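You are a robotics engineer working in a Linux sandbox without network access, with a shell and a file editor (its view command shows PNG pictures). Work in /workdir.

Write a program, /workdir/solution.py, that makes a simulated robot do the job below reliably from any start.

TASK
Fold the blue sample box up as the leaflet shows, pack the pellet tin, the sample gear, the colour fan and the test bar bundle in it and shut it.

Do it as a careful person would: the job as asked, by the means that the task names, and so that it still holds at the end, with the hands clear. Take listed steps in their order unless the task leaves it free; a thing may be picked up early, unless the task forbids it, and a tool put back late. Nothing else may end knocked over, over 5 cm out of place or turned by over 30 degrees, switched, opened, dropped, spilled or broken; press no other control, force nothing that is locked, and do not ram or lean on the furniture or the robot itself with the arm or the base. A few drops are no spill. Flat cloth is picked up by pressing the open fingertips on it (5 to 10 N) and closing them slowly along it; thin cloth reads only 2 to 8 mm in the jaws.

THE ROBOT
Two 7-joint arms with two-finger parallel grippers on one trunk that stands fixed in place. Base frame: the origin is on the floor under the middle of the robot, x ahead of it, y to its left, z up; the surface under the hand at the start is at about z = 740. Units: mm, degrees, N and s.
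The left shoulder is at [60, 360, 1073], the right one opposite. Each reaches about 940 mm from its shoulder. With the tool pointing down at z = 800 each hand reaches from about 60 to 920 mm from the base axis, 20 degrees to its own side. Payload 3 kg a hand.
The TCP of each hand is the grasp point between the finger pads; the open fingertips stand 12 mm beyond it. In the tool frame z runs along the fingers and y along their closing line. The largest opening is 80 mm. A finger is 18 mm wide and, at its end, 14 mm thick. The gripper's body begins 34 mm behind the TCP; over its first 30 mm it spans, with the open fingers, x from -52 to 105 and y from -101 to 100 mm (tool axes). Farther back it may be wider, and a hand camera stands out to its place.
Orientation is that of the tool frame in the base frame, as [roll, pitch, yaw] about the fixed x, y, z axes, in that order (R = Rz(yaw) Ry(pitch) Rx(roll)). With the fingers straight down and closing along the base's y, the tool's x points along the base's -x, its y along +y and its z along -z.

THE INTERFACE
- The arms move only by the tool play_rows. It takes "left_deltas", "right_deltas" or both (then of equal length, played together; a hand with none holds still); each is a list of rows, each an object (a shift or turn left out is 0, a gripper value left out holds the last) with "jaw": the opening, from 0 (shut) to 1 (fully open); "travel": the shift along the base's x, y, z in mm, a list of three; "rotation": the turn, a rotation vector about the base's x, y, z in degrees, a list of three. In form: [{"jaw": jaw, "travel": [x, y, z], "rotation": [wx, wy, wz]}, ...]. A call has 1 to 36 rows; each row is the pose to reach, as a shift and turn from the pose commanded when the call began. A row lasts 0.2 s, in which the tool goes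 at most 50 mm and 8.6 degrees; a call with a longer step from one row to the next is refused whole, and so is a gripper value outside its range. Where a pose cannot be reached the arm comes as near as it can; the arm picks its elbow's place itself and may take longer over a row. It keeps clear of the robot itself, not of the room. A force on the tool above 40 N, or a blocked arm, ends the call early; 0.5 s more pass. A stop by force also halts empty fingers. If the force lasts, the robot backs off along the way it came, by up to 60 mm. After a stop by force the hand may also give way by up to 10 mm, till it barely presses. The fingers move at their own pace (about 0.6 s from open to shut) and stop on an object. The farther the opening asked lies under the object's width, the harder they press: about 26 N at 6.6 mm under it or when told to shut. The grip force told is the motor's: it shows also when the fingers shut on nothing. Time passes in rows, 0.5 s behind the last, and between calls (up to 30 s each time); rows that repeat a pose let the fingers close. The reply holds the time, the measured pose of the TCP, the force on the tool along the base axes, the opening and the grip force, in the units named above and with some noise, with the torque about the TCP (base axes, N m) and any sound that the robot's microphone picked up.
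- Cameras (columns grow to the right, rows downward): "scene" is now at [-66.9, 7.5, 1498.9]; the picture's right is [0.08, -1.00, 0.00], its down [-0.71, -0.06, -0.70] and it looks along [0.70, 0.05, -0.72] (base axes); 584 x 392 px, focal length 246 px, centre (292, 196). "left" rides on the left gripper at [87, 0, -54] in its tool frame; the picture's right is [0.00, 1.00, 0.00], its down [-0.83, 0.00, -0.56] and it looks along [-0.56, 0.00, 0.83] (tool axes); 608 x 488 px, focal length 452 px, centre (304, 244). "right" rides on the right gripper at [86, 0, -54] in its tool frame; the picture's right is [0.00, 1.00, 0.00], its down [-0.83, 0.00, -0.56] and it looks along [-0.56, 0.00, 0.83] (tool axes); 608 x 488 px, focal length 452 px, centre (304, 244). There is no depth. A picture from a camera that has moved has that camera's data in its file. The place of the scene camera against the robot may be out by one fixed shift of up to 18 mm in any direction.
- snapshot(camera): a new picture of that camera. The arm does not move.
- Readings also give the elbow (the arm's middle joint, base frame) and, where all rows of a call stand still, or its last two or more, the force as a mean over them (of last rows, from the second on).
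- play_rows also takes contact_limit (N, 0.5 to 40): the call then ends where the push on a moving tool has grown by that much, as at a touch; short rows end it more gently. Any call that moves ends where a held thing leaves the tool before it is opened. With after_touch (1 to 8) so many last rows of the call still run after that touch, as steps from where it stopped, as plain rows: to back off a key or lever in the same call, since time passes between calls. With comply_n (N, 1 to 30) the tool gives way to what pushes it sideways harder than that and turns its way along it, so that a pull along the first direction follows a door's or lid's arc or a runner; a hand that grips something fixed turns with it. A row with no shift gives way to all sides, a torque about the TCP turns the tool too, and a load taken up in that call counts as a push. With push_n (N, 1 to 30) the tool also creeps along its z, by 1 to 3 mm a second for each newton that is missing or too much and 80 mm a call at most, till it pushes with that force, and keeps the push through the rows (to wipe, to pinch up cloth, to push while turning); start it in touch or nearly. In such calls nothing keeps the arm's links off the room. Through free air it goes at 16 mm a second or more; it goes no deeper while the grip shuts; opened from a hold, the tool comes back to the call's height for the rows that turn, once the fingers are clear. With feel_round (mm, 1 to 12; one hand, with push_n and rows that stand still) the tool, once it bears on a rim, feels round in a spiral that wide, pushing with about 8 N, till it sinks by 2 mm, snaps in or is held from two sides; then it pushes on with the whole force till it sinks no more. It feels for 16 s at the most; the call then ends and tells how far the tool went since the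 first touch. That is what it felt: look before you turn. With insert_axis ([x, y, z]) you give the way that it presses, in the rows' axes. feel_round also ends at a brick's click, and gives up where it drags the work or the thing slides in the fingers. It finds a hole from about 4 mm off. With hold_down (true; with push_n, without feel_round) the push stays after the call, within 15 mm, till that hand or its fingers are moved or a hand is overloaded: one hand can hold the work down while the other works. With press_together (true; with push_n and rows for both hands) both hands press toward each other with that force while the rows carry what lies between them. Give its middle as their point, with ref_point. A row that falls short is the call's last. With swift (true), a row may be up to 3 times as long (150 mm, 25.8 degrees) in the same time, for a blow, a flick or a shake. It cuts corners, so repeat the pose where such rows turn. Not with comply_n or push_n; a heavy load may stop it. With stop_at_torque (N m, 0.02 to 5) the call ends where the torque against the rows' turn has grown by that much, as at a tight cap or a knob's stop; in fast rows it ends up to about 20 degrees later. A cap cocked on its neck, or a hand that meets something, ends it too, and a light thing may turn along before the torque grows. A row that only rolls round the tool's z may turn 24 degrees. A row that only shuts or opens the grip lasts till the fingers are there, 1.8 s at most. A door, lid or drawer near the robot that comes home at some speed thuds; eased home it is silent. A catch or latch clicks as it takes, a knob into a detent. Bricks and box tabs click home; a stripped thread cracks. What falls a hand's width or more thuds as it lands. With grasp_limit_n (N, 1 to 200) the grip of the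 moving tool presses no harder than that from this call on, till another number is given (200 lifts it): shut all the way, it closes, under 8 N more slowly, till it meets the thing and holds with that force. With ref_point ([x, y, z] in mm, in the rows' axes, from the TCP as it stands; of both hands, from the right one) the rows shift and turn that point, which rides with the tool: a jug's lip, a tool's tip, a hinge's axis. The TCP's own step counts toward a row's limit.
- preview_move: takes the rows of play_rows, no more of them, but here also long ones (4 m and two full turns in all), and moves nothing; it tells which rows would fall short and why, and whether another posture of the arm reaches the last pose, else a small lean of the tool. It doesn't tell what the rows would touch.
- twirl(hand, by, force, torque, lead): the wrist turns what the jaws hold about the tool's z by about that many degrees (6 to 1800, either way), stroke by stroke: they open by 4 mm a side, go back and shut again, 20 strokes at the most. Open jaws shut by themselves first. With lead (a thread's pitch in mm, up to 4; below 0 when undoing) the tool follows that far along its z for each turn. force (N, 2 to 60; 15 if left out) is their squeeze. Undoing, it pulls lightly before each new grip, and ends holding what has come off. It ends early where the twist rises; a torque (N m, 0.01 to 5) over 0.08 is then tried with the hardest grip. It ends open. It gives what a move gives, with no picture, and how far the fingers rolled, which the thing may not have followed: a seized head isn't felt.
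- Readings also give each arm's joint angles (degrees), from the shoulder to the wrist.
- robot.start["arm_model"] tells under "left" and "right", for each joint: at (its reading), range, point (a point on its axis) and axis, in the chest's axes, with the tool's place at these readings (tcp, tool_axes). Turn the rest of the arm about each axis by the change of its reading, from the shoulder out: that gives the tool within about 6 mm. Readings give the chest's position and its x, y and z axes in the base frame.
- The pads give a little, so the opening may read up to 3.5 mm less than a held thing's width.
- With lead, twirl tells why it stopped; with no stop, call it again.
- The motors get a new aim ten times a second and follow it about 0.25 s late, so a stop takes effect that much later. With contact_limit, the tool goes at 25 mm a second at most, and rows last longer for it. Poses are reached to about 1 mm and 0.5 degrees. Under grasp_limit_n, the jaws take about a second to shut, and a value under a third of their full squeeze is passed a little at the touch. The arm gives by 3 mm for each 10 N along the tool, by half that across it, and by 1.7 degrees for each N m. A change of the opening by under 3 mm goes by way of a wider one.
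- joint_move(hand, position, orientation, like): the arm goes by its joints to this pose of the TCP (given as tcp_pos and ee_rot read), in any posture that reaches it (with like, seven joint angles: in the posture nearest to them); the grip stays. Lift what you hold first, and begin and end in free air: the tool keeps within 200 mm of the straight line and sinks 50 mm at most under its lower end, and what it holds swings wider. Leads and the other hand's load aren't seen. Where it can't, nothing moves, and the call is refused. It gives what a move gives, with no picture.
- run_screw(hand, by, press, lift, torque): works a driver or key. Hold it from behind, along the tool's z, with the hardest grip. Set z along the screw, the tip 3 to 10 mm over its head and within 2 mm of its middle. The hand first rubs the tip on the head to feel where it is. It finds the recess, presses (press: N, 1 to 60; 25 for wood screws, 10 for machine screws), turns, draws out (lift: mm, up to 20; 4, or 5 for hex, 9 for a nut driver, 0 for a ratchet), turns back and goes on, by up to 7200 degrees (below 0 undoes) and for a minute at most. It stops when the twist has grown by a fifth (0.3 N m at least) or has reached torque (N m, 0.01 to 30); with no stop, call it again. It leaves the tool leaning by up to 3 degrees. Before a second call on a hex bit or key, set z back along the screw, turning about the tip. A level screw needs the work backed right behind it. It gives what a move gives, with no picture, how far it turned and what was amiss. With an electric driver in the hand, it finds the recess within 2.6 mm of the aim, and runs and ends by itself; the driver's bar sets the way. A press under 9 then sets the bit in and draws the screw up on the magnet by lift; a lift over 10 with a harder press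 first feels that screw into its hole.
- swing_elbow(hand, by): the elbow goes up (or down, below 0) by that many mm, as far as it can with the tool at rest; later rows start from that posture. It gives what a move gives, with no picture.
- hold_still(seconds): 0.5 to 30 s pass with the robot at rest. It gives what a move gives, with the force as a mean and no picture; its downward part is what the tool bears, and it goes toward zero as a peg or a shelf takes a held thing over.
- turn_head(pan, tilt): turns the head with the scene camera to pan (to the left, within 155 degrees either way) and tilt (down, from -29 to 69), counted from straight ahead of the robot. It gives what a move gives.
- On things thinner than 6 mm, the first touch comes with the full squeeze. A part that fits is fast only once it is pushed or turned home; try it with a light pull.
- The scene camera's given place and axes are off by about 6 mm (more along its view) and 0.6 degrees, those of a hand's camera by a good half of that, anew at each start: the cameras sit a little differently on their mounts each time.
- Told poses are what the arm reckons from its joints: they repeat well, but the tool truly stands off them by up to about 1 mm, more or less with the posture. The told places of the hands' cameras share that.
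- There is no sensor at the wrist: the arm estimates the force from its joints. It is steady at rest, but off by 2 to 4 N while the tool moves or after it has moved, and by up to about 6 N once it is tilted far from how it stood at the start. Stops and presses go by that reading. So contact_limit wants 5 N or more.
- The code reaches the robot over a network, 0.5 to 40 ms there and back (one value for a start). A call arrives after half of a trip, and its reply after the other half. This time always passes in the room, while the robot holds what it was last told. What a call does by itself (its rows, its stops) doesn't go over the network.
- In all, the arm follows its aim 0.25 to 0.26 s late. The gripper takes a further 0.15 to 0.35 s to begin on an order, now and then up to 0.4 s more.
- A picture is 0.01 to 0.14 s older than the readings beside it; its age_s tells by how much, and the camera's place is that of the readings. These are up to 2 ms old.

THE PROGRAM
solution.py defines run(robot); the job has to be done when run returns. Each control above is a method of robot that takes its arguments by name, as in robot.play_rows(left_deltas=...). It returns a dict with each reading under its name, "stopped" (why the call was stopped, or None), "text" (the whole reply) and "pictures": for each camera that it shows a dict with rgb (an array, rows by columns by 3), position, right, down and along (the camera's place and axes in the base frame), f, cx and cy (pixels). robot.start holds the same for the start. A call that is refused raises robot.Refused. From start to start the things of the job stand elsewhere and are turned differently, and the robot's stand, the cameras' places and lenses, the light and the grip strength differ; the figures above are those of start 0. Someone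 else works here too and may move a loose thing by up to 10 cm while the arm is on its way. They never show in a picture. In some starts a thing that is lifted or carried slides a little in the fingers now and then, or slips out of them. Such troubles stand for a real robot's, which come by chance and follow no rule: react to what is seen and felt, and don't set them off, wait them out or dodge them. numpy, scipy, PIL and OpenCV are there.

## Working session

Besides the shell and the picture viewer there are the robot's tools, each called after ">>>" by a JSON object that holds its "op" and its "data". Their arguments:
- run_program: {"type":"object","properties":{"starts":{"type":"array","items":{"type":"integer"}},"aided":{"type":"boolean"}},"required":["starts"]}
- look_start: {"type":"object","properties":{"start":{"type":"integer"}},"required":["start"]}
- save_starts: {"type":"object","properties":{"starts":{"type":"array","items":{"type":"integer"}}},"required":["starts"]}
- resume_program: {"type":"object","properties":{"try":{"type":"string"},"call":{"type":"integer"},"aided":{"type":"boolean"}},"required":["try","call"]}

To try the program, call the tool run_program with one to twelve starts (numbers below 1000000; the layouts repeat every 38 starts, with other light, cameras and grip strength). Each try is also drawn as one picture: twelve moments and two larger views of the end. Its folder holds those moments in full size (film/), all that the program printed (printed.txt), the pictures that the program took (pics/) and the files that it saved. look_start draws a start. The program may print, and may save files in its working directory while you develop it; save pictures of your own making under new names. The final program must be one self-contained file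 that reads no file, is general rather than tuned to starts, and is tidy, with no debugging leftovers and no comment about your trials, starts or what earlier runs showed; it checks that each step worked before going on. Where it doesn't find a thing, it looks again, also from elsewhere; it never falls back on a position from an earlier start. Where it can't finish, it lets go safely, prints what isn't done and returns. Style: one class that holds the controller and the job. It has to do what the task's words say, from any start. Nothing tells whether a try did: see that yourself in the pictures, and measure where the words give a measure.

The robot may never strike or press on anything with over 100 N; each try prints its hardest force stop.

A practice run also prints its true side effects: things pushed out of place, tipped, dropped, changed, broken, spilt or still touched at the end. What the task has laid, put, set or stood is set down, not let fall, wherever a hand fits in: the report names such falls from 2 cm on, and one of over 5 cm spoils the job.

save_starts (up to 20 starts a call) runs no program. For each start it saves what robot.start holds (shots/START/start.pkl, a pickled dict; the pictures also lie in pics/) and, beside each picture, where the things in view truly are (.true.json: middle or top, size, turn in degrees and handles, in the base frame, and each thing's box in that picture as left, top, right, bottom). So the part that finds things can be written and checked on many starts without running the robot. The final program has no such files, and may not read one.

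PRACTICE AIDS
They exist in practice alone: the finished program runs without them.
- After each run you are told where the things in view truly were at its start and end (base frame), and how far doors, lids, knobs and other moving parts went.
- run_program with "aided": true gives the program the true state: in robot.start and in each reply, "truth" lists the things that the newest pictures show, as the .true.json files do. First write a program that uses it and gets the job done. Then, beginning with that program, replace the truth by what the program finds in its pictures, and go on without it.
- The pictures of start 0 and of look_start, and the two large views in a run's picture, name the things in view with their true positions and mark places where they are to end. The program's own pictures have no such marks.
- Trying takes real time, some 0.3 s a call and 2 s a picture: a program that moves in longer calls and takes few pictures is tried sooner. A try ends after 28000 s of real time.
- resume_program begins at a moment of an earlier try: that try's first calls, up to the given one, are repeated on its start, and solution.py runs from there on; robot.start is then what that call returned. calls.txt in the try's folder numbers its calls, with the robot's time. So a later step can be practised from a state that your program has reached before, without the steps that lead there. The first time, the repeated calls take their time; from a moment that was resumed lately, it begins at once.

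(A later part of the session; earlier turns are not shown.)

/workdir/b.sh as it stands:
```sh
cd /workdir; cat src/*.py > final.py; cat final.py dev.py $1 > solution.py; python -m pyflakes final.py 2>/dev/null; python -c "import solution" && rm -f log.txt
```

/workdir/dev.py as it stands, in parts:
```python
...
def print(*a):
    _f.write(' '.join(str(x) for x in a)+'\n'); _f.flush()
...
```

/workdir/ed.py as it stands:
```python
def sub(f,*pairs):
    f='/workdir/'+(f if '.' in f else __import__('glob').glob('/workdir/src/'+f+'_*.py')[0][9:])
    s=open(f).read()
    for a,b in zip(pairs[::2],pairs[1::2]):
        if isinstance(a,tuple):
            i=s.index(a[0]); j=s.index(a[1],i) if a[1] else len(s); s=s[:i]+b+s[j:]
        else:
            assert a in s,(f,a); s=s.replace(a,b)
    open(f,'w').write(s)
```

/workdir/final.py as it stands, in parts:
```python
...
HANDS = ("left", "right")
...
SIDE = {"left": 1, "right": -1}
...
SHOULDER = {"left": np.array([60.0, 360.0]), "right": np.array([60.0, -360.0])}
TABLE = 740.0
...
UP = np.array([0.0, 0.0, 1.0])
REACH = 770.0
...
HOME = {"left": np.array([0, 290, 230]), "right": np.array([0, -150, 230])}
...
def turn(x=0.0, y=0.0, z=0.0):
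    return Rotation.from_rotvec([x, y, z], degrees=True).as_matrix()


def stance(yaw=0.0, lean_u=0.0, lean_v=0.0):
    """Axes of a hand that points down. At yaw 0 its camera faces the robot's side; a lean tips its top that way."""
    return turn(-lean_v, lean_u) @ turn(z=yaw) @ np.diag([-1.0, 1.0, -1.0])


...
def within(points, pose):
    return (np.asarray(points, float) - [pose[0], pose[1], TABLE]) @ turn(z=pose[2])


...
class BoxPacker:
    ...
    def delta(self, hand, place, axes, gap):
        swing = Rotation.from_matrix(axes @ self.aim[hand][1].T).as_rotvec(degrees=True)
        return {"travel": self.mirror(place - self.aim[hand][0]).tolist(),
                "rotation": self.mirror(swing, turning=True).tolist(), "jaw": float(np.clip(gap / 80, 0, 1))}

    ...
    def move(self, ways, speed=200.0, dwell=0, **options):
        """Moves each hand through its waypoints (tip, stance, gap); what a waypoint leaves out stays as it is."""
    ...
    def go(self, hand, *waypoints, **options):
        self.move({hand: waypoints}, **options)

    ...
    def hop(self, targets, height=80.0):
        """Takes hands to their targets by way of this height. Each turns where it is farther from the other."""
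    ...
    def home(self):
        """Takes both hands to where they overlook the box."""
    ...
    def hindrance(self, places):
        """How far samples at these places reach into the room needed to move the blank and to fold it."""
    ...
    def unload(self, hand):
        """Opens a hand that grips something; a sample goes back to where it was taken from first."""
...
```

>>> {"op": "resume_program", "data": {"try": "081_start96", "call": 46}}

```text
start 96: the program ran to its end; ended at 92 s after 180 calls; force stops 0; side effects: none; picture: runs/083_start96/film.png
truly, at the start (base frame, mm): blue sample box middle [528.0, -47.0, 741.0], turned 22.0 degrees; pellet tin middle [401.0, -338.0, 749.0], turned -4.0 degrees; blue sample box inside top [528.0, -45.0, 743.0], turned 22.0 degrees; sample gear middle [726.0, -288.0, 748.0], turned 17.0 degrees; colour fan middle [470.0, 399.0, 748.0], turned -13.0 degrees; test bar bundle middle [556.0, 316.0, 748.0], turned -135.0 degrees; leaflet middle [809.0, 132.0, 873.0], turned -88.0 degrees; blue sample box right lid wing middle [545.0, 199.0, 741.0], turned to 0.0 degrees (shut 90.0, open 0.0); blue sample box left front ear middle [461.0, -195.0, 741.0], turned to -0.0 degrees (shut 90.0, open 0.0); blue sample box right back ear middle [595.0, 100.0, 741.0], turned to 0.0 degrees (shut 90.0, open 0.0); blue sample box inner wall middle [591.0, -204.0, 741.0], turned to 0.0 degrees (shut 90.0, open 0.0); blue sample box wall top middle [581.0, -178.0, 741.0], turned to -0.0 degrees (shut 90.0, open 0.0); blue sample box front wall middle [570.0, -151.0, 741.0], turned to -0.0 degrees (shut 90.0, open 0.0); blue sample box lid middle [447.0, 157.0, 741.0], turned to 0.0 degrees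 (shut 90.0, open 0.0); blue sample box lid flap middle [409.0, 252.0, 741.0], turned to 0.0 degrees (shut 90.0, open 0.0); blue sample box left side middle [419.0, -91.0, 741.0], turned to 0.0 degrees (shut 90.0, open 0.0)
truly, at the end (base frame, mm): blue sample box middle [528.0, -47.0, 741.0], turned 22.0 degrees; pellet tin middle [401.0, -338.0, 749.0], turned -4.0 degrees; blue sample box inside top [528.0, -45.0, 743.0], turned 22.0 degrees; sample gear middle [726.0, -288.0, 748.0], turned 17.0 degrees; colour fan middle [575.0, 457.0, 748.0], turned -13.0 degrees; test bar bundle middle [682.0, 481.0, 748.0], turned -153.0 degrees; blue sample box wall top middle [581.0, -178.0, 741.0], turned to -0.0 degrees (shut 90.0, open 0.0); blue sample box inner wall middle [591.0, -204.0, 741.0], turned to 0.0 degrees (shut 90.0, open 0.0); blue sample box lid flap middle [409.0, 252.0, 741.0], turned to 0.0 degrees (shut 90.0, open 0.0); blue sample box front wall middle [570.0, -151.0, 741.0], turned to -0.0 degrees (shut 90.0, open 0.0); blue sample box lid middle [447.0, 157.0, 741.0], turned to 0.0 degrees (shut 90.0, open 0.0); blue sample box left front ear middle [461.0, -195.0, 741.0], turned to -0.0 degrees (shut 90.0, open 0.0); blue sample box right front ear middle [679.0, -108.0, 741.0], turned to -0.0 degrees (shut 90.0, open 0.0); blue sample box left lid wing middle [346.0, 120.0, 741.0], turned to 0.0 degrees (shut 90.0, open 0.0); blue sample box right lid wing middle [545.0, 199.0, 741.0], turned to 0.0 degrees (shut 90.0, open 0.0); blue sample box back wall middle [486.0, 57.0, 741.0], turned to -0.0 degrees (shut 90.0, open 0.0)
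truly, parts that move: blue sample box right lid wing turns from 90 (shut) to 0 (open) degrees: 0 at the start, 0 to 0 on the way, 0 at the end; blue sample box left front ear turns from 90 (shut) to 0 (open) degrees: -0 at the start, -0 to -0 on the way, -0 at the end; blue sample box right back ear turns from 90 (shut) to 0 (open) degrees: 0 at the start, 0 to 0 on the way, 0 at the end; blue sample box inner wall turns from 90 (shut) to 0 (open) degrees: 0 at the start, 0 to 0 on the way, 0 at the end; blue sample box wall top turns from 90 (shut) to 0 (open) degrees: -0 at the start, -0 to -0 on the way, -0 at the end; blue sample box front wall turns from 90 (shut) to 0 (open) degrees: -0 at the start, -0 to -0 on the way, -0 at the end; blue sample box lid turns from 90 (shut) to 0 (open) degrees: 0 at the start, 0 to 0 on the way, 0 at the end; blue sample box lid flap turns from 90 (shut) to 0 (open) degrees: 0 at the start, 0 to 0 on the way, 0 at the end
[-8.1, -23.9, 30.3, 154.6, 16.0, 47.6, -59.0] [418.87275563 221.21162068 230.50003655]
yaw 0 bear -45: d220 22.. d250 2... d280 .... d310 .... d330 ....
yaw 0 bear -15: d220 bb.. d250 2... d280 .... d310 .... d330 ....
yaw 0 bear 20: d220 22.. d250 2... d280 .... d310 .... d330 ....
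yaw -70 bear -45: d220 22.. d250 2... d280 .... d310 .... d330 ....
yaw -70 bear -15: d220 2b.. d250 2... d280 .... d310 .... d330 ....
yaw -70 bear 20: d220 22.. d250 2... d280 .... d310 .... d330 ....
yaw -130 bear -45: d220 22.. d250 2... d280 .... d310 .... d330 ....
yaw -130 bear -15: d220 2b.. d250 2... d280 .... d310 .... d330 ....
yaw -130 bear 20: d220 22.. d250 2... d280 .... d310 .... d330 ....
```

```bash
cd /workdir && python - <<'EOF'
from ed import sub
sub('a', '''REACH = 770.0
''', '''# The least and the greatest level distance of a wrist from its shoulder.
NEAREST, FARTHEST = 320.0, 770.0
''', '''APPROACHES = [(0, 0, 0), (0, 0, 6), (8, 0, 0), (16, 0, 0), (24, 0, 0), (8, 16, 0), (12, 24, 0), (12, 34, 0)]
''', '''APPROACHES = [(0, 0, 0), (0, 0, 6), (8, 0, 0), (16, 0, 0), (24, 0, 0), (8, 16, 0), (12, 24, 0), (12, 34, 0),
              (-8, 0, 0), (-16, 0, 0)]
''', '''def placed(points, pose):
''', '''def lifted(tips, height):
    return np.maximum(tips, [-np.inf, -np.inf, height])


def placed(points, pose):
''')
sub('b', ('    def overreach(', '    def delta('), '''    def excess(self, hand, tip, axes):
        """The shift by which the wrist would lie too far from its shoulder, or too near it."""
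        outward = (tip - 220 * axes[:, 2] - within([*SHOULDER[hand], TABLE], self.pose)) * [1, 1, 0]
        distance = np.linalg.norm(outward)
        return outward * (1 - np.clip(distance, NEAREST, FARTHEST) / distance)

    def overreach(self, hand, tip, axes):
        return np.linalg.norm(self.excess(hand, tip, axes))

''', 'np.maximum([self.tip(hand, True), tip], [-np.inf, -np.inf, height])', 'lifted([self.tip(hand, True), tip], height)',
'np.maximum(self.tip(hand, True), [-np.inf, -np.inf, 240])', 'lifted(self.tip(hand, True), 240)',
'''        self.hop({hand: (HOME[hand] - [1.5 * self.overreach(hand, HOME[hand], stance()), 0, 0],
                         stance(-90 * SIDE[hand]), 80) for hand in HANDS}, np.clip(top + 30, 110, 225))
''', '''        self.hop({hand: (HOME[hand] - 1.5 * self.excess(hand, HOME[hand], stance()), stance(-90 * SIDE[hand]), 80)
                  for hand in HANDS}, np.clip(top + 30, 110, 225))
''')
sub('f', '''            print("Interrupted:", trouble)
            self.home()
''', '''            self.recover(trouble)
            self.home()
''')
sub('g', '(lean + pitch) / 2 + 2.5', '(abs(lean) + pitch) / 2 + 2.5',
'''        faults = [self.hindrance(places) + 25, np.linalg.norm(places - SHOULDER[hand], axis=1) - REACH + 30,
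''', '''        distances = np.linalg.norm(places - SHOULDER[hand], axis=1)
        faults = [self.hindrance(places) + 25, distances - FARTHEST + 30, NEAREST + 30 - distances,
''')
sub('h', ('        leaning = [stance', '        self.hop({hand: (corners'), '''        poses = np.linspace(self.pose, self.workplace, 6)

        def way(hand, axes):
            return [(within(placed(corners[hand], pose), self.pose), turn(z=pose[2] - self.pose[2]) @ axes)
                    for pose in poses]

        def strain(hand, axes):
            return max(self.overreach(hand, *waypoint) for waypoint in way(hand, axes))

        leaning = [stance(0, lean) for lean in (0, -8, 8, -16, 16, -24, 24)]
        stances = {hand: min(leaning, key=partial(strain, hand)) for hand in HANDS}
''', '+ 11 * UP, axes[hand], 0)', '+ 11 * UP, stances[hand], 0)',
('        self.move({hand: [(within(placed(corners[hand], pose), self.pose), turn', '        self.pose = self.workplace.copy()'),
'''        self.move({hand: way(hand, stances[hand]) for hand in HANDS}, speed=45)
''')
sub('i', ('''            print("Interrupted:", trouble)''', '    def unload('), '''            self.finished = False
            self.recover(trouble)

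    def recover(self, trouble):
        print("Interrupted:", trouble)
        for remedy, hand in product((self.unload, self.regain_reach), HANDS):
            with suppress(RuntimeError):
                remedy(hand)

    def regain_reach(self, hand):
        tip = lifted(self.tip(hand), 28)
        excess = self.excess(hand, tip, turn(z=-self.pose[2]) @ self.aim[hand][1])
        if excess.any():
            self.go(hand, (tip,), (tip - excess,), speed=60)

''')
EOF
./b.sh; awk 'length>120' final.py; grep -n "REACH" final.py dev.py; cat sum.sh
```

```text
# ./sum.sh 062 : troubles + last look + final truth
for d in /workdir/runs/$1*; do echo "== ${d##*/}"; grep -v '^    ' $d/log.txt | grep -vE "^LOOK|^SURVEY|^  table|^  edge|joint_move|^PICK|^PUT|handgap|click, click|^  > .*stopped in row" | cut -c1-${2:-130} | uniq | head -14; grep LOOK $d/log.txt | awk '{for(i=1;i<=NF;i++) if($i~/^q[01]/) q=substr($i,4); printf "%s:%s%s/%s ",$2,substr($4,1,1),substr($5,1,1),q} END{print ""}' | sed 's/:[0-9]b*/:/g'; grep LOOK $d/log.txt | tail -1 | sed 's/.*q[01]...//'; done; date
```

>>> {"op": "run_program", "data": {"starts": [96,97,98,99,100,101,102,103,104,133], "aided": true}}

```text
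start 96: the program ran to its end; ended at 803 s after 358 calls; force stops 1, the hardest at 40 N; side effects: none; picture: runs/084_start96/film.png
truly, at the start (base frame, mm): blue sample box middle [528.0, -47.0, 741.0], turned 22.0 degrees; pellet tin middle [401.0, -338.0, 749.0], turned -4.0 degrees; blue sample box inside top [528.0, -45.0, 743.0], turned 22.0 degrees; sample gear middle [726.0, -288.0, 748.0], turned 17.0 degrees; colour fan middle [470.0, 399.0, 748.0], turned -13.0 degrees; test bar bundle middle [556.0, 316.0, 748.0], turned -135.0 degrees; leaflet middle [809.0, 132.0, 873.0], turned -88.0 degrees; blue sample box right lid wing middle [545.0, 199.0, 741.0], turned to 0.0 degrees (shut 90.0, open 0.0); blue sample box left front ear middle [461.0, -195.0, 741.0], turned to -0.0 degrees (shut 90.0, open 0.0); blue sample box right back ear middle [595.0, 100.0, 741.0], turned to 0.0 degrees (shut 90.0, open 0.0); blue sample box inner wall middle [591.0, -204.0, 741.0], turned to 0.0 degrees (shut 90.0, open 0.0); blue sample box wall top middle [581.0, -178.0, 741.0], turned to -0.0 degrees (shut 90.0, open 0.0); blue sample box front wall middle [570.0, -151.0, 741.0], turned to -0.0 degrees (shut 90.0, open 0.0); blue sample box lid middle [447.0, 157.0, 741.0], turned to 0.0 degrees (shut 90.0, open 0.0); blue sample box lid flap middle [409.0, 252.0, 741.0], turned to 0.0 degrees (shut 90.0, open 0.0); blue sample box left side middle [419.0, -91.0, 741.0], turned to 0.0 degrees (shut 90.0, open 0.0)
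truly, at the end (base frame, mm): blue sample box middle [449.0, 5.0, 741.0], turned 4.0 degrees
truly, parts that move: blue sample box right lid wing turns from 90 (shut) to 0 (open) degrees: 0 at the start, -0.1 to 161.9 on the way, 96.4 at the end; blue sample box left front ear turns from 90 (shut) to 0 (open) degrees: -0 at the start, -52.7 to 157.8 on the way, 89.6 at the end; blue sample box right back ear turns from 90 (shut) to 0 (open) degrees: 0 at the start, -55.3 to 158.3 on the way, 90.7 at the end; blue sample box inner wall turns from 90 (shut) to 0 (open) degrees: 0 at the start, 0 to 103.1 on the way, 88.6 at the end; blue sample box wall top turns from 90 (shut) to 0 (open) degrees: -0 at the start, -0.1 to 99.6 on the way, 90.6 at the end; blue sample box front wall turns from 90 (shut) to 0 (open) degrees: -0 at the start, -0 to 90.5 on the way, 89.4 at the end; blue sample box lid turns from 90 (shut) to 0 (open) degrees: 0 at the start, -0.8 to 94.5 on the way, 94.5 at the end; blue sample box lid flap turns from 90 (shut) to 0 (open) degrees: 0 at the start, -0.1 to 104 on the way, 85.3 at the end

start 97: the program ran to its end; ended at 826 s after 378 calls; force stops 0; side effects: none; picture: runs/084_start97/film.png
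truly, at the start (base frame, mm): blue sample box middle [562.0, -95.0, 741.0], turned 28.0 degrees; pellet tin middle [476.0, -402.0, 749.0], turned -136.0 degrees; blue sample box inside top [561.0, -93.0, 743.0], turned 28.0 degrees; sample gear middle [480.0, -319.0, 748.0], turned 135.0 degrees; colour fan middle [503.0, 292.0, 748.0], turned -116.0 degrees; test bar bundle middle [514.0, 375.0, 748.0], turned -163.0 degrees; blue sample box inner wall middle [640.0, -245.0, 741.0], turned to 0.0 degrees (shut 90.0, open 0.0); blue sample box right lid wing middle [553.0, 152.0, 741.0], turned to 0.0 degrees (shut 90.0, open 0.0); blue sample box wall top middle [627.0, -220.0, 741.0], turned to -0.0 degrees (shut 90.0, open 0.0); blue sample box lid middle [460.0, 100.0, 741.0], turned to 0.0 degrees (shut 90.0, open 0.0); blue sample box front wall middle [613.0, -194.0, 741.0], turned to -0.0 degrees (shut 90.0, open 0.0); blue sample box left front ear middle [510.0, -249.0, 741.0], turned to -0.0 degrees (shut 90.0, open 0.0); blue sample box lid flap middle [413.0, 191.0, 741.0], turned to 0.0 degrees (shut 90.0, open 0.0); blue sample box right back ear middle [614.0, 58.0, 741.0], turned to 0.0 degrees (shut 90.0, open 0.0); blue sample box back wall middle [510.0, 5.0, 741.0], turned to -0.0 degrees (shut 90.0, open 0.0); blue sample box left lid wing middle [364.0, 53.0, 741.0], turned to 0.0 degrees (shut 90.0, open 0.0)
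truly, at the end (base frame, mm): blue sample box middle [507.0, 8.0, 741.0], turned 4.0 degrees; blue sample box inside top [506.0, 9.0, 743.0], turned 4.0 degrees
truly, parts that move: blue sample box inner wall turns from 90 (shut) to 0 (open) degrees: 0 at the start, 0 to 108.2 on the way, 89.6 at the end; blue sample box right lid wing turns from 90 (shut) to 0 (open) degrees: 0 at the start, 0 to 162.5 on the way, 96.5 at the end; blue sample box wall top turns from 90 (shut) to 0 (open) degrees: -0 at the start, -0.1 to 99.3 on the way, 89.6 at the end; blue sample box lid turns from 90 (shut) to 0 (open) degrees: 0 at the start, -0.3 to 94.6 on the way, 94.6 at the end; blue sample box front wall turns from 90 (shut) to 0 (open) degrees: -0 at the start, -0 to 90.5 on the way, 89.4 at the end; blue sample box left front ear turns from 90 (shut) to 0 (open) degrees: -0 at the start, -52.7 to 156.5 on the way, 89.6 at the end; blue sample box lid flap turns from 90 (shut) to 0 (open) degrees: 0 at the start, -0.1 to 104.4 on the way, 85.1 at the end; blue sample box right back ear turns from 90 (shut) to 0 (open) degrees: 0 at the start, -54.5 to 158.7 on the way, 89.6 at the end

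start 98: the program ran to its end; ended at 807 s after 379 calls; force stops 0; side effects: none; picture: runs/084_start98/film.png
truly, at the start (base frame, mm): blue sample box middle [660.0, -38.0, 741.0], turned 18.0 degrees; pellet tin middle [724.0, -386.0, 749.0], turned 72.0 degrees; blue sample box inside top [660.0, -36.0, 743.0], turned 18.0 degrees; sample gear middle [584.0, -265.0, 748.0], turned 88.0 degrees; colour fan middle [566.0, 418.0, 748.0], turned -72.0 degrees; test bar bundle middle [701.0, 374.0, 748.0], turned -100.0 degrees; blue sample box left front ear middle [583.0, -181.0, 741.0], turned to -0.0 degrees (shut 90.0, open 0.0); blue sample box inner wall middle [712.0, -199.0, 741.0], turned to 0.0 degrees (shut 90.0, open 0.0); blue sample box lid flap middle [562.0, 269.0, 741.0], turned to 0.0 degrees (shut 90.0, open 0.0); blue sample box wall top middle [703.0, -172.0, 741.0], turned to -0.0 degrees (shut 90.0, open 0.0); blue sample box lid middle [593.0, 171.0, 741.0], turned to 0.0 degrees (shut 90.0, open 0.0); blue sample box front wall middle [694.0, -145.0, 741.0], turned to -0.0 degrees (shut 90.0, open 0.0); blue sample box right lid wing middle [694.0, 207.0, 741.0], turned to 0.0 degrees (shut 90.0, open 0.0); blue sample box left lid wing middle [491.0, 142.0, 741.0], turned to 0.0 degrees (shut 90.0, open 0.0); blue sample box back wall middle [626.0, 69.0, 741.0], turned to -0.0 degrees (shut 90.0, open 0.0); blue sample box left side middle [549.0, -74.0, 741.0], turned to 0.0 degrees (shut 90.0, open 0.0)
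truly, at the end (base frame, mm): 
truly, parts that move: blue sample box left front ear turns from 90 (shut) to 0 (open) degrees: -0 at the start, -52.4 to 157.5 on the way, 89.6 at the end; blue sample box inner wall turns from 90 (shut) to 0 (open) degrees: 0 at the start, 0 to 110.2 on the way, 90.2 at the end; blue sample box lid flap turns from 90 (shut) to 0 (open) degrees: 0 at the start, -0.1 to 104 on the way, 85.1 at the end; blue sample box wall top turns from 90 (shut) to 0 (open) degrees: -0 at the start, -0.1 to 99.6 on the way, 89 at the end; blue sample box lid turns from 90 (shut) to 0 (open) degrees: 0 at the start, -0.5 to 94.6 on the way, 94.6 at the end; blue sample box front wall turns from 90 (shut) to 0 (open) degrees: -0 at the start, -0 to 90.5 on the way, 89.4 at the end; blue sample box right lid wing turns from 90 (shut) to 0 (open) degrees: 0 at the start, 0 to 162 on the way, 96.2 at the end; blue sample box left lid wing turns from 90 (shut) to 0 (open) degrees: 0 at the start, -0.9 to 163.4 on the way, 97 at the end

start 99: the program ran to its end; ended at 865 s after 400 calls; force stops 0; side effects: none; picture: runs/084_start99/film.png
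truly, at the start (base frame, mm): blue sample box middle [596.0, 139.0, 741.0], turned 7.0 degrees; pellet tin middle [504.0, -242.0, 749.0], turned -1.0 degrees; blue sample box inside top [596.0, 140.0, 743.0], turned 7.0 degrees; sample gear middle [717.0, -204.0, 748.0], turned -106.0 degrees; colour fan middle [804.0, 592.0, 748.0], turned -162.0 degrees; test bar bundle middle [650.0, 560.0, 748.0], turned 101.0 degrees; blue sample box inner wall middle [616.0, -30.0, 741.0], turned to -0.0 degrees (shut 90.0, open 0.0); blue sample box wall top middle [613.0, -2.0, 741.0], turned to -0.0 degrees (shut 90.0, open 0.0); blue sample box front wall middle [610.0, 27.0, 741.0], turned to -0.0 degrees (shut 90.0, open 0.0); blue sample box left front ear middle [493.0, 13.0, 741.0], turned to -0.0 degrees (shut 90.0, open 0.0); blue sample box right front ear middle [726.0, 41.0, 741.0], turned to -0.0 degrees (shut 90.0, open 0.0); blue sample box left side middle [480.0, 125.0, 741.0], turned to 0.0 degrees (shut 90.0, open 0.0); blue sample box right side middle [713.0, 152.0, 741.0], turned to 0.0 degrees (shut 90.0, open 0.0); blue sample box lid flap middle [558.0, 458.0, 741.0], turned to 0.0 degrees (shut 90.0, open 0.0)
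truly, at the end (base frame, mm): blue sample box middle [560.0, 16.0, 741.0], turned 3.0 degrees
truly, parts that move: blue sample box inner wall turns from 90 (shut) to 0 (open) degrees: -0 at the start, -1.6 to 111.6 on the way, 90.8 at the end; blue sample box wall top turns from 90 (shut) to 0 (open) degrees: -0 at the start, -0.1 to 97.8 on the way, 88.5 at the end; blue sample box front wall turns from 90 (shut) to 0 (open) degrees: -0 at the start, -0 to 90.9 on the way, 89.4 at the end; blue sample box left front ear turns from 90 (shut) to 0 (open) degrees: -0 at the start, -52.4 to 156.5 on the way, 89.6 at the end; blue sample box right front ear turns from 90 (shut) to 0 (open) degrees: -0 at the start, -55.1 to 156.2 on the way, 89.6 at the end; blue sample box left side turns from 90 (shut) to 0 (open) degrees: 0 at the start, -0.1 to 154.3 on the way, 89.7 at the end; blue sample box right side turns from 90 (shut) to 0 (open) degrees: 0 at the start, 0 to 153.6 on the way, 90.3 at the end; blue sample box lid flap turns from 90 (shut) to 0 (open) degrees: 0 at the start, 0 to 103 on the way, 85 at the end

start 100: the program ran to its end; ended at 957 s after 453 calls; force stops 0; side effects: none; picture: runs/084_start100/film.png
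truly, at the start (base frame, mm): blue sample box middle [457.0, 84.0, 741.0], turned 13.0 degrees; pellet tin middle [481.0, -212.0, 749.0], turned -60.0 degrees; blue sample box inside top [457.0, 86.0, 743.0], turned 13.0 degrees; sample gear middle [675.0, -156.0, 748.0], turned 7.0 degrees; colour fan middle [500.0, 512.0, 748.0], turned -85.0 degrees; test bar bundle middle [601.0, 352.0, 748.0], turned -154.0 degrees; blue sample box inner wall middle [494.0, -81.0, 741.0], turned to 0.0 degrees (shut 90.0, open 0.0); blue sample box right lid wing middle [513.0, 325.0, 741.0], turned to 0.0 degrees (shut 90.0, open 0.0); blue sample box wall top middle [488.0, -54.0, 741.0], turned to -0.0 degrees (shut 90.0, open 0.0); blue sample box front wall middle [482.0, -25.0, 741.0], turned to -0.0 degrees (shut 90.0, open 0.0); blue sample box right back ear middle [547.0, 219.0, 741.0], turned to 0.0 degrees (shut 90.0, open 0.0); blue sample box lid middle [410.0, 298.0, 741.0], turned to 0.0 degrees (shut 90.0, open 0.0); blue sample box right front ear middle [596.0, 0.0, 741.0], turned to -0.0 degrees (shut 90.0, open 0.0); blue sample box left front ear middle [368.0, -51.0, 741.0], turned to -0.0 degrees (shut 90.0, open 0.0); blue sample box lid flap middle [388.0, 398.0, 741.0], turned to 0.0 degrees (shut 90.0, open 0.0); blue sample box back wall middle [433.0, 194.0, 741.0], turned to -0.0 degrees (shut 90.0, open 0.0)
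truly, at the end (base frame, mm): 
truly, parts that move: blue sample box inner wall turns from 90 (shut) to 0 (open) degrees: 0 at the start, -1.6 to 110.3 on the way, 90.2 at the end; blue sample box right lid wing turns from 90 (shut) to 0 (open) degrees: 0 at the start, -0.1 to 163.5 on the way, 97.3 at the end; blue sample box wall top turns from 90 (shut) to 0 (open) degrees: -0 at the start, -0.1 to 97.9 on the way, 89 at the end; blue sample box front wall turns from 90 (shut) to 0 (open) degrees: -0 at the start, -0.1 to 90.8 on the way, 89.4 at the end; blue sample box right back ear turns from 90 (shut) to 0 (open) degrees: 0 at the start, -53.9 to 159 on the way, 89.9 at the end; blue sample box lid turns from 90 (shut) to 0 (open) degrees: 0 at the start, -0.4 to 94.6 on the way, 94.6 at the end; blue sample box right front ear turns from 90 (shut) to 0 (open) degrees: -0 at the start, -56.8 to 156.1 on the way, 89.6 at the end; blue sample box left front ear turns from 90 (shut) to 0 (open) degrees: -0 at the start, -52.7 to 157.4 on the way, 89.6 at the end

start 101: the program ran to its end; ended at 922 s after 433 calls; force stops 0; side effects: none; picture: runs/084_start101/film.png
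truly, at the start (base frame, mm): blue sample box middle [531.0, -58.0, 741.0], turned -29.0 degrees; pellet tin middle [569.0, -288.0, 749.0], turned -73.0 degrees; blue sample box inside top [532.0, -57.0, 743.0], turned -29.0 degrees; sample gear middle [646.0, -299.0, 748.0], turned -151.0 degrees; colour fan middle [463.0, 223.0, 748.0], turned 140.0 degrees; test bar bundle middle [515.0, 313.0, 748.0], turned -144.0 degrees; blue sample box left back ear middle [484.0, 96.0, 741.0], turned to 0.0 degrees (shut 90.0, open 0.0); blue sample box left lid wing middle [547.0, 188.0, 741.0], turned to 0.0 degrees (shut 90.0, open 0.0); blue sample box back wall middle [587.0, 39.0, 741.0], turned to -0.0 degrees (shut 90.0, open 0.0); blue sample box lid middle [639.0, 133.0, 741.0], turned to 0.0 degrees (shut 90.0, open 0.0); blue sample box left side middle [429.0, -1.0, 741.0], turned to 0.0 degrees (shut 90.0, open 0.0); blue sample box right front ear middle [578.0, -214.0, 741.0], turned to -0.0 degrees (shut 90.0, open 0.0); blue sample box lid flap middle [689.0, 222.0, 741.0], turned to 0.0 degrees (shut 90.0, open 0.0); blue sample box inner wall middle [448.0, -206.0, 741.0], turned to -0.0 degrees (shut 90.0, open 0.0); blue sample box wall top middle [462.0, -182.0, 741.0], turned to -0.0 degrees (shut 90.0, open 0.0); blue sample box front wall middle [476.0, -156.0, 741.0], turned to -0.0 degrees (shut 90.0, open 0.0)
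truly, at the end (base frame, mm): blue sample box middle [513.0, 14.0, 741.0], turned 1.0 degrees; blue sample box inside top [513.0, 16.0, 743.0], turned 1.0 degrees
truly, parts that move: blue sample box left back ear turns from 90 (shut) to 0 (open) degrees: 0 at the start, -59.1 to 160.6 on the way, 93.4 at the end; blue sample box left lid wing turns from 90 (shut) to 0 (open) degrees: 0 at the start, 0 to 163.3 on the way, 96.7 at the end; blue sample box back wall turns from 90 (shut) to 0 (open) degrees: -0 at the start, -1.3 to 90.6 on the way, 88 at the end; blue sample box lid turns from 90 (shut) to 0 (open) degrees: 0 at the start, -0.4 to 94.3 on the way, 94.3 at the end; blue sample box left side turns from 90 (shut) to 0 (open) degrees: 0 at the start, 0 to 154.8 on the way, 89.8 at the end; blue sample box right front ear turns from 90 (shut) to 0 (open) degrees: -0 at the start, -55.4 to 153.9 on the way, 89.6 at the end; blue sample box lid flap turns from 90 (shut) to 0 (open) degrees: 0 at the start, 0 to 105.6 on the way, 85.5 at the end; blue sample box inner wall turns from 90 (shut) to 0 (open) degrees: -0 at the start, -1.5 to 109.7 on the way, 90.5 at the end

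start 102: the program ran to its end; ended at 900 s after 427 calls; force stops 0; side effects: none; picture: runs/084_start102/film.png
truly, at the start (base frame, mm): blue sample box middle [648.0, -25.0, 741.0], turned -27.0 degrees; pellet tin middle [743.0, -349.0, 749.0], turned 73.0 degrees; blue sample box inside top [649.0, -24.0, 743.0], turned -27.0 degrees; sample gear middle [599.0, -402.0, 748.0], turned 64.0 degrees; colour fan middle [734.0, 434.0, 748.0], turned -105.0 degrees; test bar bundle middle [858.0, 342.0, 748.0], turned -88.0 degrees; blue sample box left lid wing middle [654.0, 221.0, 741.0], turned to 0.0 degrees (shut 90.0, open 0.0); blue sample box inner wall middle [571.0, -176.0, 741.0], turned to -0.0 degrees (shut 90.0, open 0.0); blue sample box wall top middle [584.0, -151.0, 741.0], turned to -0.0 degrees (shut 90.0, open 0.0); blue sample box left back ear middle [595.0, 127.0, 741.0], turned to 0.0 degrees (shut 90.0, open 0.0); blue sample box front wall middle [597.0, -125.0, 741.0], turned to -0.0 degrees (shut 90.0, open 0.0); blue sample box right front ear middle [701.0, -179.0, 741.0], turned to -0.0 degrees (shut 90.0, open 0.0); blue sample box lid middle [748.0, 170.0, 741.0], turned to 0.0 degrees (shut 90.0, open 0.0); blue sample box left front ear middle [493.0, -73.0, 741.0], turned to -0.0 degrees (shut 90.0, open 0.0); blue sample box back wall middle [699.0, 75.0, 741.0], turned to -0.0 degrees (shut 90.0, open 0.0); blue sample box lid flap middle [794.0, 261.0, 741.0], turned to 0.0 degrees (shut 90.0, open 0.0)
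truly, at the end (base frame, mm): 
truly, parts that move: blue sample box left lid wing turns from 90 (shut) to 0 (open) degrees: 0 at the start, -0.3 to 161.9 on the way, 96.2 at the end; blue sample box inner wall turns from 90 (shut) to 0 (open) degrees: -0 at the start, -0 to 111.6 on the way, 92.6 at the end; blue sample box wall top turns from 90 (shut) to 0 (open) degrees: -0 at the start, -0.1 to 98.8 on the way, 86.6 at the end; blue sample box left back ear turns from 90 (shut) to 0 (open) degrees: 0 at the start, -57.2 to 158.5 on the way, 89.5 at the end; blue sample box front wall turns from 90 (shut) to 0 (open) degrees: -0 at the start, -0 to 90.5 on the way, 89.4 at the end; blue sample box right front ear turns from 90 (shut) to 0 (open) degrees: -0 at the start, -54.3 to 157.7 on the way, 89.6 at the end; blue sample box lid turns from 90 (shut) to 0 (open) degrees: 0 at the start, -0.4 to 94.6 on the way, 94.6 at the end; blue sample box left front ear turns from 90 (shut) to 0 (open) degrees: -0 at the start, -52.6 to 155.2 on the way, 89.6 at the end

start 103: the program ran to its end; ended at 812 s after 377 calls; force stops 0; side effects: none; picture: runs/084_start103/film.png
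truly, at the start (base frame, mm): blue sample box middle [688.0, -108.0, 741.0], turned -4.0 degrees; pellet tin middle [679.0, -383.0, 749.0], turned -69.0 degrees; blue sample box inside top [688.0, -107.0, 743.0], turned -4.0 degrees; sample gear middle [796.0, -342.0, 748.0], turned -24.0 degrees; colour fan middle [802.0, 376.0, 748.0], turned -95.0 degrees; test bar bundle middle [837.0, 263.0, 748.0], turned -94.0 degrees; blue sample box left lid wing middle [596.0, 121.0, 741.0], turned to 0.0 degrees (shut 90.0, open 0.0); blue sample box left back ear middle [579.0, 11.0, 741.0], turned to 0.0 degrees (shut 90.0, open 0.0); blue sample box lid flap middle [710.0, 213.0, 741.0], turned to 0.0 degrees (shut 90.0, open 0.0); blue sample box lid middle [703.0, 110.0, 741.0], turned to 0.0 degrees (shut 90.0, open 0.0); blue sample box left front ear middle [564.0, -213.0, 741.0], turned to -0.0 degrees (shut 90.0, open 0.0); blue sample box back wall middle [696.0, 4.0, 741.0], turned to -0.0 degrees (shut 90.0, open 0.0); blue sample box wall top middle [679.0, -249.0, 741.0], turned to -0.0 degrees (shut 90.0, open 0.0); blue sample box inner wall middle [677.0, -277.0, 741.0], turned to -0.0 degrees (shut 90.0, open 0.0); blue sample box front wall middle [681.0, -220.0, 741.0], turned to -0.0 degrees (shut 90.0, open 0.0); blue sample box left side middle [571.0, -100.0, 741.0], turned to 0.0 degrees (shut 90.0, open 0.0)
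truly, at the end (base frame, mm): blue sample box middle [596.0, 11.0, 741.0], turned 2.0 degrees
truly, parts that move: blue sample box left lid wing turns from 90 (shut) to 0 (open) degrees: 0 at the start, -0.1 to 159.5 on the way, 94.8 at the end; blue sample box left back ear turns from 90 (shut) to 0 (open) degrees: 0 at the start, -57.6 to 160 on the way, 93 at the end; blue sample box lid flap turns from 90 (shut) to 0 (open) degrees: 0 at the start, 0 to 103.3 on the way, 85.7 at the end; blue sample box lid turns from 90 (shut) to 0 (open) degrees: 0 at the start, -0.3 to 94 on the way, 94 at the end; blue sample box left front ear turns from 90 (shut) to 0 (open) degrees: -0 at the start, -52.9 to 155.8 on the way, 89.6 at the end; blue sample box back wall turns from 90 (shut) to 0 (open) degrees: -0 at the start, -0.7 to 90.6 on the way, 88 at the end; blue sample box wall top turns from 90 (shut) to 0 (open) degrees: -0 at the start, -0 to 99.8 on the way, 87.6 at the end; blue sample box inner wall turns from 90 (shut) to 0 (open) degrees: -0 at the start, -0 to 108.7 on the way, 91.7 at the end

start 104: the program ran to its end; ended at 824 s after 373 calls; force stops 0; side effects: none; picture: runs/084_start104/film.png
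truly, at the start (base frame, mm): blue sample box middle [528.0, -14.0, 741.0], turned -5.0 degrees; pellet tin middle [521.0, -314.0, 749.0], turned 5.0 degrees; blue sample box inside top [528.0, -12.0, 743.0], turned -5.0 degrees; sample gear middle [728.0, -138.0, 748.0], turned -20.0 degrees; colour fan middle [431.0, 408.0, 748.0], turned -123.0 degrees; test bar bundle middle [593.0, 422.0, 748.0], turned -51.0 degrees; blue sample box lid flap middle [556.0, 306.0, 741.0], turned to 0.0 degrees (shut 90.0, open 0.0); blue sample box right front ear middle [635.0, -136.0, 741.0], turned to -0.0 degrees (shut 90.0, open 0.0); blue sample box lid middle [547.0, 204.0, 741.0], turned to 0.0 degrees (shut 90.0, open 0.0); blue sample box right lid wing middle [654.0, 198.0, 741.0], turned to 0.0 degrees (shut 90.0, open 0.0); blue sample box left lid wing middle [441.0, 217.0, 741.0], turned to 0.0 degrees (shut 90.0, open 0.0); blue sample box right side middle [645.0, -24.0, 741.0], turned to 0.0 degrees (shut 90.0, open 0.0); blue sample box wall top middle [516.0, -155.0, 741.0], turned to -0.0 degrees (shut 90.0, open 0.0); blue sample box front wall middle [518.0, -126.0, 741.0], turned to -0.0 degrees (shut 90.0, open 0.0); blue sample box inner wall middle [513.0, -183.0, 741.0], turned to -0.0 degrees (shut 90.0, open 0.0); blue sample box back wall middle [538.0, 98.0, 741.0], turned to -0.0 degrees (shut 90.0, open 0.0)
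truly, at the end (base frame, mm): blue sample box inside top [480.0, 10.0, 743.0], turned 3.0 degrees
truly, parts that move: blue sample box lid flap turns from 90 (shut) to 0 (open) degrees: 0 at the start, 0 to 102 on the way, 85.2 at the end; blue sample box right front ear turns from 90 (shut) to 0 (open) degrees: -0 at the start, -56.7 to 156.5 on the way, 89.6 at the end; blue sample box lid turns from 90 (shut) to 0 (open) degrees: 0 at the start, -0.4 to 94.4 on the way, 94.4 at the end; blue sample box right lid wing turns from 90 (shut) to 0 (open) degrees: 0 at the start, -0.1 to 162.3 on the way, 96.3 at the end; blue sample box left lid wing turns from 90 (shut) to 0 (open) degrees: 0 at the start, -0.1 to 162.6 on the way, 96.7 at the end; blue sample box right side turns from 90 (shut) to 0 (open) degrees: 0 at the start, 0 to 154.1 on the way, 89.6 at the end; blue sample box wall top turns from 90 (shut) to 0 (open) degrees: -0 at the start, -0.1 to 99 on the way, 89.9 at the end; blue sample box front wall turns from 90 (shut) to 0 (open) degrees: -0 at the start, -0 to 90.5 on the way, 89.4 at the end

start 133: the program ran to its end; ended at 846 s after 401 calls; force stops 1, the hardest at 40 N; side effects: none; picture: runs/084_start133/film.png
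truly, at the start (base frame, mm): blue sample box middle [498.0, -16.0, 741.0], turned 29.0 degrees; pellet tin middle [466.0, -301.0, 749.0], turned 75.0 degrees; blue sample box inside top [497.0, -15.0, 743.0], turned 29.0 degrees; sample gear middle [524.0, -432.0, 748.0], turned 174.0 degrees; colour fan middle [500.0, 355.0, 748.0], turned -42.0 degrees; test bar bundle middle [637.0, 304.0, 748.0], turned 119.0 degrees; blue sample box inner wall middle [580.0, -165.0, 741.0], turned to 0.0 degrees (shut 90.0, open 0.0); blue sample box wall top middle [566.0, -140.0, 741.0], turned to -0.0 degrees (shut 90.0, open 0.0); blue sample box right back ear middle [546.0, 138.0, 741.0], turned to 0.0 degrees (shut 90.0, open 0.0); blue sample box front wall middle [552.0, -114.0, 741.0], turned to -0.0 degrees (shut 90.0, open 0.0); blue sample box left front ear middle [450.0, -171.0, 741.0], turned to -0.0 degrees (shut 90.0, open 0.0); blue sample box right lid wing middle [484.0, 230.0, 741.0], turned to 0.0 degrees (shut 90.0, open 0.0); blue sample box back wall middle [444.0, 82.0, 741.0], turned to -0.0 degrees (shut 90.0, open 0.0); blue sample box right side middle [600.0, 41.0, 741.0], turned to 0.0 degrees (shut 90.0, open 0.0); blue sample box lid middle [392.0, 176.0, 741.0], turned to 0.0 degrees (shut 90.0, open 0.0); blue sample box right front ear middle [655.0, -58.0, 741.0], turned to -0.0 degrees (shut 90.0, open 0.0)
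truly, at the end (base frame, mm): blue sample box middle [454.0, 6.0, 741.0], turned 4.0 degrees
truly, parts that move: blue sample box inner wall turns from 90 (shut) to 0 (open) degrees: 0 at the start, 0 to 109.5 on the way, 88.9 at the end; blue sample box wall top turns from 90 (shut) to 0 (open) degrees: -0 at the start, -0.1 to 98.3 on the way, 90.3 at the end; blue sample box right back ear turns from 90 (shut) to 0 (open) degrees: 0 at the start, -54.6 to 160.3 on the way, 89.5 at the end; blue sample box front wall turns from 90 (shut) to 0 (open) degrees: -0 at the start, -0 to 90.5 on the way, 89.4 at the end; blue sample box left front ear turns from 90 (shut) to 0 (open) degrees: -0 at the start, -51.7 to 157.5 on the way, 89.6 at the end; blue sample box right lid wing turns from 90 (shut) to 0 (open) degrees: 0 at the start, -0.1 to 162.4 on the way, 96.4 at the end; blue sample box back wall turns from 90 (shut) to 0 (open) degrees: -0 at the start, -1.1 to 90.6 on the way, 87.7 at the end; blue sample box right side turns from 90 (shut) to 0 (open) degrees: 0 at the start, 0 to 154.5 on the way, 90.3 at the end
```

```bash
cd /workdir && ./sum.sh 084 | grep -v '^[0-9]*:' | cut -c1-160; grep -B3 -A3 -m1 "Interrupted" runs/084_start96/log.txt | cut -c1-200;  grep -B3 -A3 "force" runs/084_start133/log.txt | cut -c1-200
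```

```text
== 084_start100
Interrupted: stopped in row 15 (right hand): the held thing left the tool; the commanded pose is now the measured one
The box is folded, packed and shut.
 NS=94/90 FS=94/90 NFE=90/90 FFE=89/90 NBE=92/90 FBE=94/90 FW=87/89 WT=82/89 IW=97/90 BW=88/88 LID=90/95 FL=85/85 NW=98/97 FWi=108/97
== 084_start101
Interrupted: stopped in row 9 (left hand): the held thing left the tool; the commanded pose is now the measured one
The box is folded, packed and shut.
 NS=94/90 FS=94/90 NFE=93/90 FFE=89/90 NBE=91/93 FBE=95/93 FW=88/89 WT=82/89 IW=97/90 BW=87/88 LID=91/94 FL=85/86 NW=100/97 FWi=105/97
== 084_start102
Interrupted: stopped in row 7 (right hand): the held thing left the tool; the commanded pose is now the measured one
Interrupted: stopped in row 10 (left hand): the held thing left the tool; the commanded pose is now the measured one
The box is folded, packed and shut.
 NS=93/90 FS=94/90 NFE=88/90 FFE=90/90 NBE=92/90 FBE=93/90 FW=86/89 WT=82/87 IW=97/93 BW=87/88 LID=90/95 FL=85/85 NW=103/96 FWi=102/96
== 084_start103
The box is folded, packed and shut.
 NS=94/90 FS=94/91 NFE=91/90 FFE=90/90 NBE=92/93 FBE=92/93 FW=90/89 WT=82/88 IW=97/92 BW=86/88 LID=93/94 FL=85/86 NW=99/95 FWi=105/96
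== 084_start104
Interrupted: stopped in row 36 (left hand): the held thing left the tool; the commanded pose is now the measured one
The box is folded, packed and shut.
 NS=94/90 FS=93/90 NFE=95/90 FFE=91/90 NBE=92/90 FBE=90/90 FW=87/89 WT=82/90 IW=97/89 BW=88/88 LID=90/94 FL=85/85 NW=104/97 FWi=99/96
== 084_start133
Interrupted: stopped in row 5 (right hand): the force on the tool passed its limit at 40 N (the readings are from after the stop);
The box is folded, packed and shut.
 NS=94/90 FS=94/90 NFE=90/90 FFE=93/90 NBE=93/90 FBE=95/90 FW=86/89 WT=82/90 IW=97/89 BW=88/88 LID=90/95 FL=85/85 NW=102/97 FWi=99/96
== 084_start96
Interrupted: stopped in row 16 (left hand): the force on the tool passed its limit at 40 N (the readings are from after the stop);
The box is folded, packed and shut.
 NS=93/90 FS=94/90 NFE=90/90 FFE=93/90 NBE=91/91 FBE=94/91 FW=87/89 WT=82/91 IW=97/89 BW=88/88 LID=90/94 FL=85/85 NW=101/97 FWi=103/96
== 084_start97
The box is folded, packed and shut.
 NS=93/90 FS=94/90 NFE=90/90 FFE=90/90 NBE=90/90 FBE=91/90 FW=87/89 WT=82/90 IW=97/90 BW=87/88 LID=91/95 FL=85/85 NW=101/96 FWi=107/96
== 084_start98
The box is folded, packed and shut.
 NS=93/90 FS=94/90 NFE=87/90 FFE=86/90 NBE=91/90 FBE=94/90 FW=87/89 WT=82/89 IW=97/90 BW=88/88 LID=90/95 FL=85/85 NW=100/97 FWi=106/96
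== 084_start99
The box is folded, packed and shut.
 NS=94/90 FS=94/90 NFE=93/90 FFE=96/90 NBE=92/90 FBE=94/90 FW=87/89 WT=82/88 IW=97/91 BW=88/88 LID=90/95 FL=85/85 NW=102/96 FWi=102/96
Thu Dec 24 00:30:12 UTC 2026
    50 92s l[-97.2,311.2,3.2]F[-1,-0,1]g0 r[99.2,-158.2,0.9]F[-1,0,-1]g0 box 0.7,0.5,-0.1
  > 51 stopped in row 16 (left hand): the force on the tool passed its limit at 40 N (the readings are from after the stop); the commanded pose is now the measured one
    51 96s l[-39.5,404.3,3.7]F[-0,-1,1]g0 r[-0.9,-104.4,1.2]F[-1,0,-1]g0 box -48.0,74.8,-17.4
Interrupted: stopped in row 16 (left hand): the force on the tool passed its limit at 40 N (the readings are from after the stop); the commanded pose is now the measured one
    52 101s l[0.6,289.3,229.5]F[0,-1,-0]g80 r[0.4,-149.6,229.6]F[1,-1,-0]g80 box -48.1,75.0,-17.5
   joint_move left [-28.9, -31.8, 51.6, 153.5, 31.4, 51.7, -70.7] [-22.3, -28.4, 45.0, 154.1, 25.8, 49.6, -66.5]
LOOK 59 102s 454.2,3.7,4.4 box 1.0,0.3,-0.1 q0.83
    143 315s l[-20.8,46.6,14.5]F[-2,0,-0]g0 r[49.4,-217.6,6.4]F[-1,-1,1]g0 box -0.5,0.6,-0.1
    144 317s l[-19.3,45.9,8.3]F[1,-2,10]g0 box -0.5,0.6,-0.1
    145 318s l[-19.5,46.0,7.2]F[0,-3,20]g0 box -0.5,0.6,-0.1
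  > 146 stopped in row 5 (right hand): the force on the tool passed its limit at 40 N (the readings are from after the stop); the commanded pose is now the measured one
    146 319s r[49.6,-217.8,1.8]F[-0,-1,2]g5 box -0.0,0.6,-0.2
Interrupted: stopped in row 5 (right hand): the force on the tool passed its limit at 40 N (the readings are from after the stop); the commanded pose is now the measured one
    147 325s l[0.1,289.5,228.1]F[-0,1,0]g80 r[-0.4,-149.5,229.4]F[1,-2,4]g80 box -0.1,0.6,-0.1
LOOK 150 325s front wall 450.2,6.4,4.9 box -0.3,0.7,-0.1 q0.70 NS=90/86 FS=89/85 NFE=90/93 FFE=93/94 NBE=93/93 FBE=95/94
    151 331s l[-20.3,46.6,15.5]F[-2,-1,-1]g0 r[49.7,-216.6,7.1]F[0,-2,-0]g0 box -0.2,0.6,-0.1
```

```bash
cd /workdir && cp final.py final_084.py && cp -r src src_084
```

```text
(no output)
```

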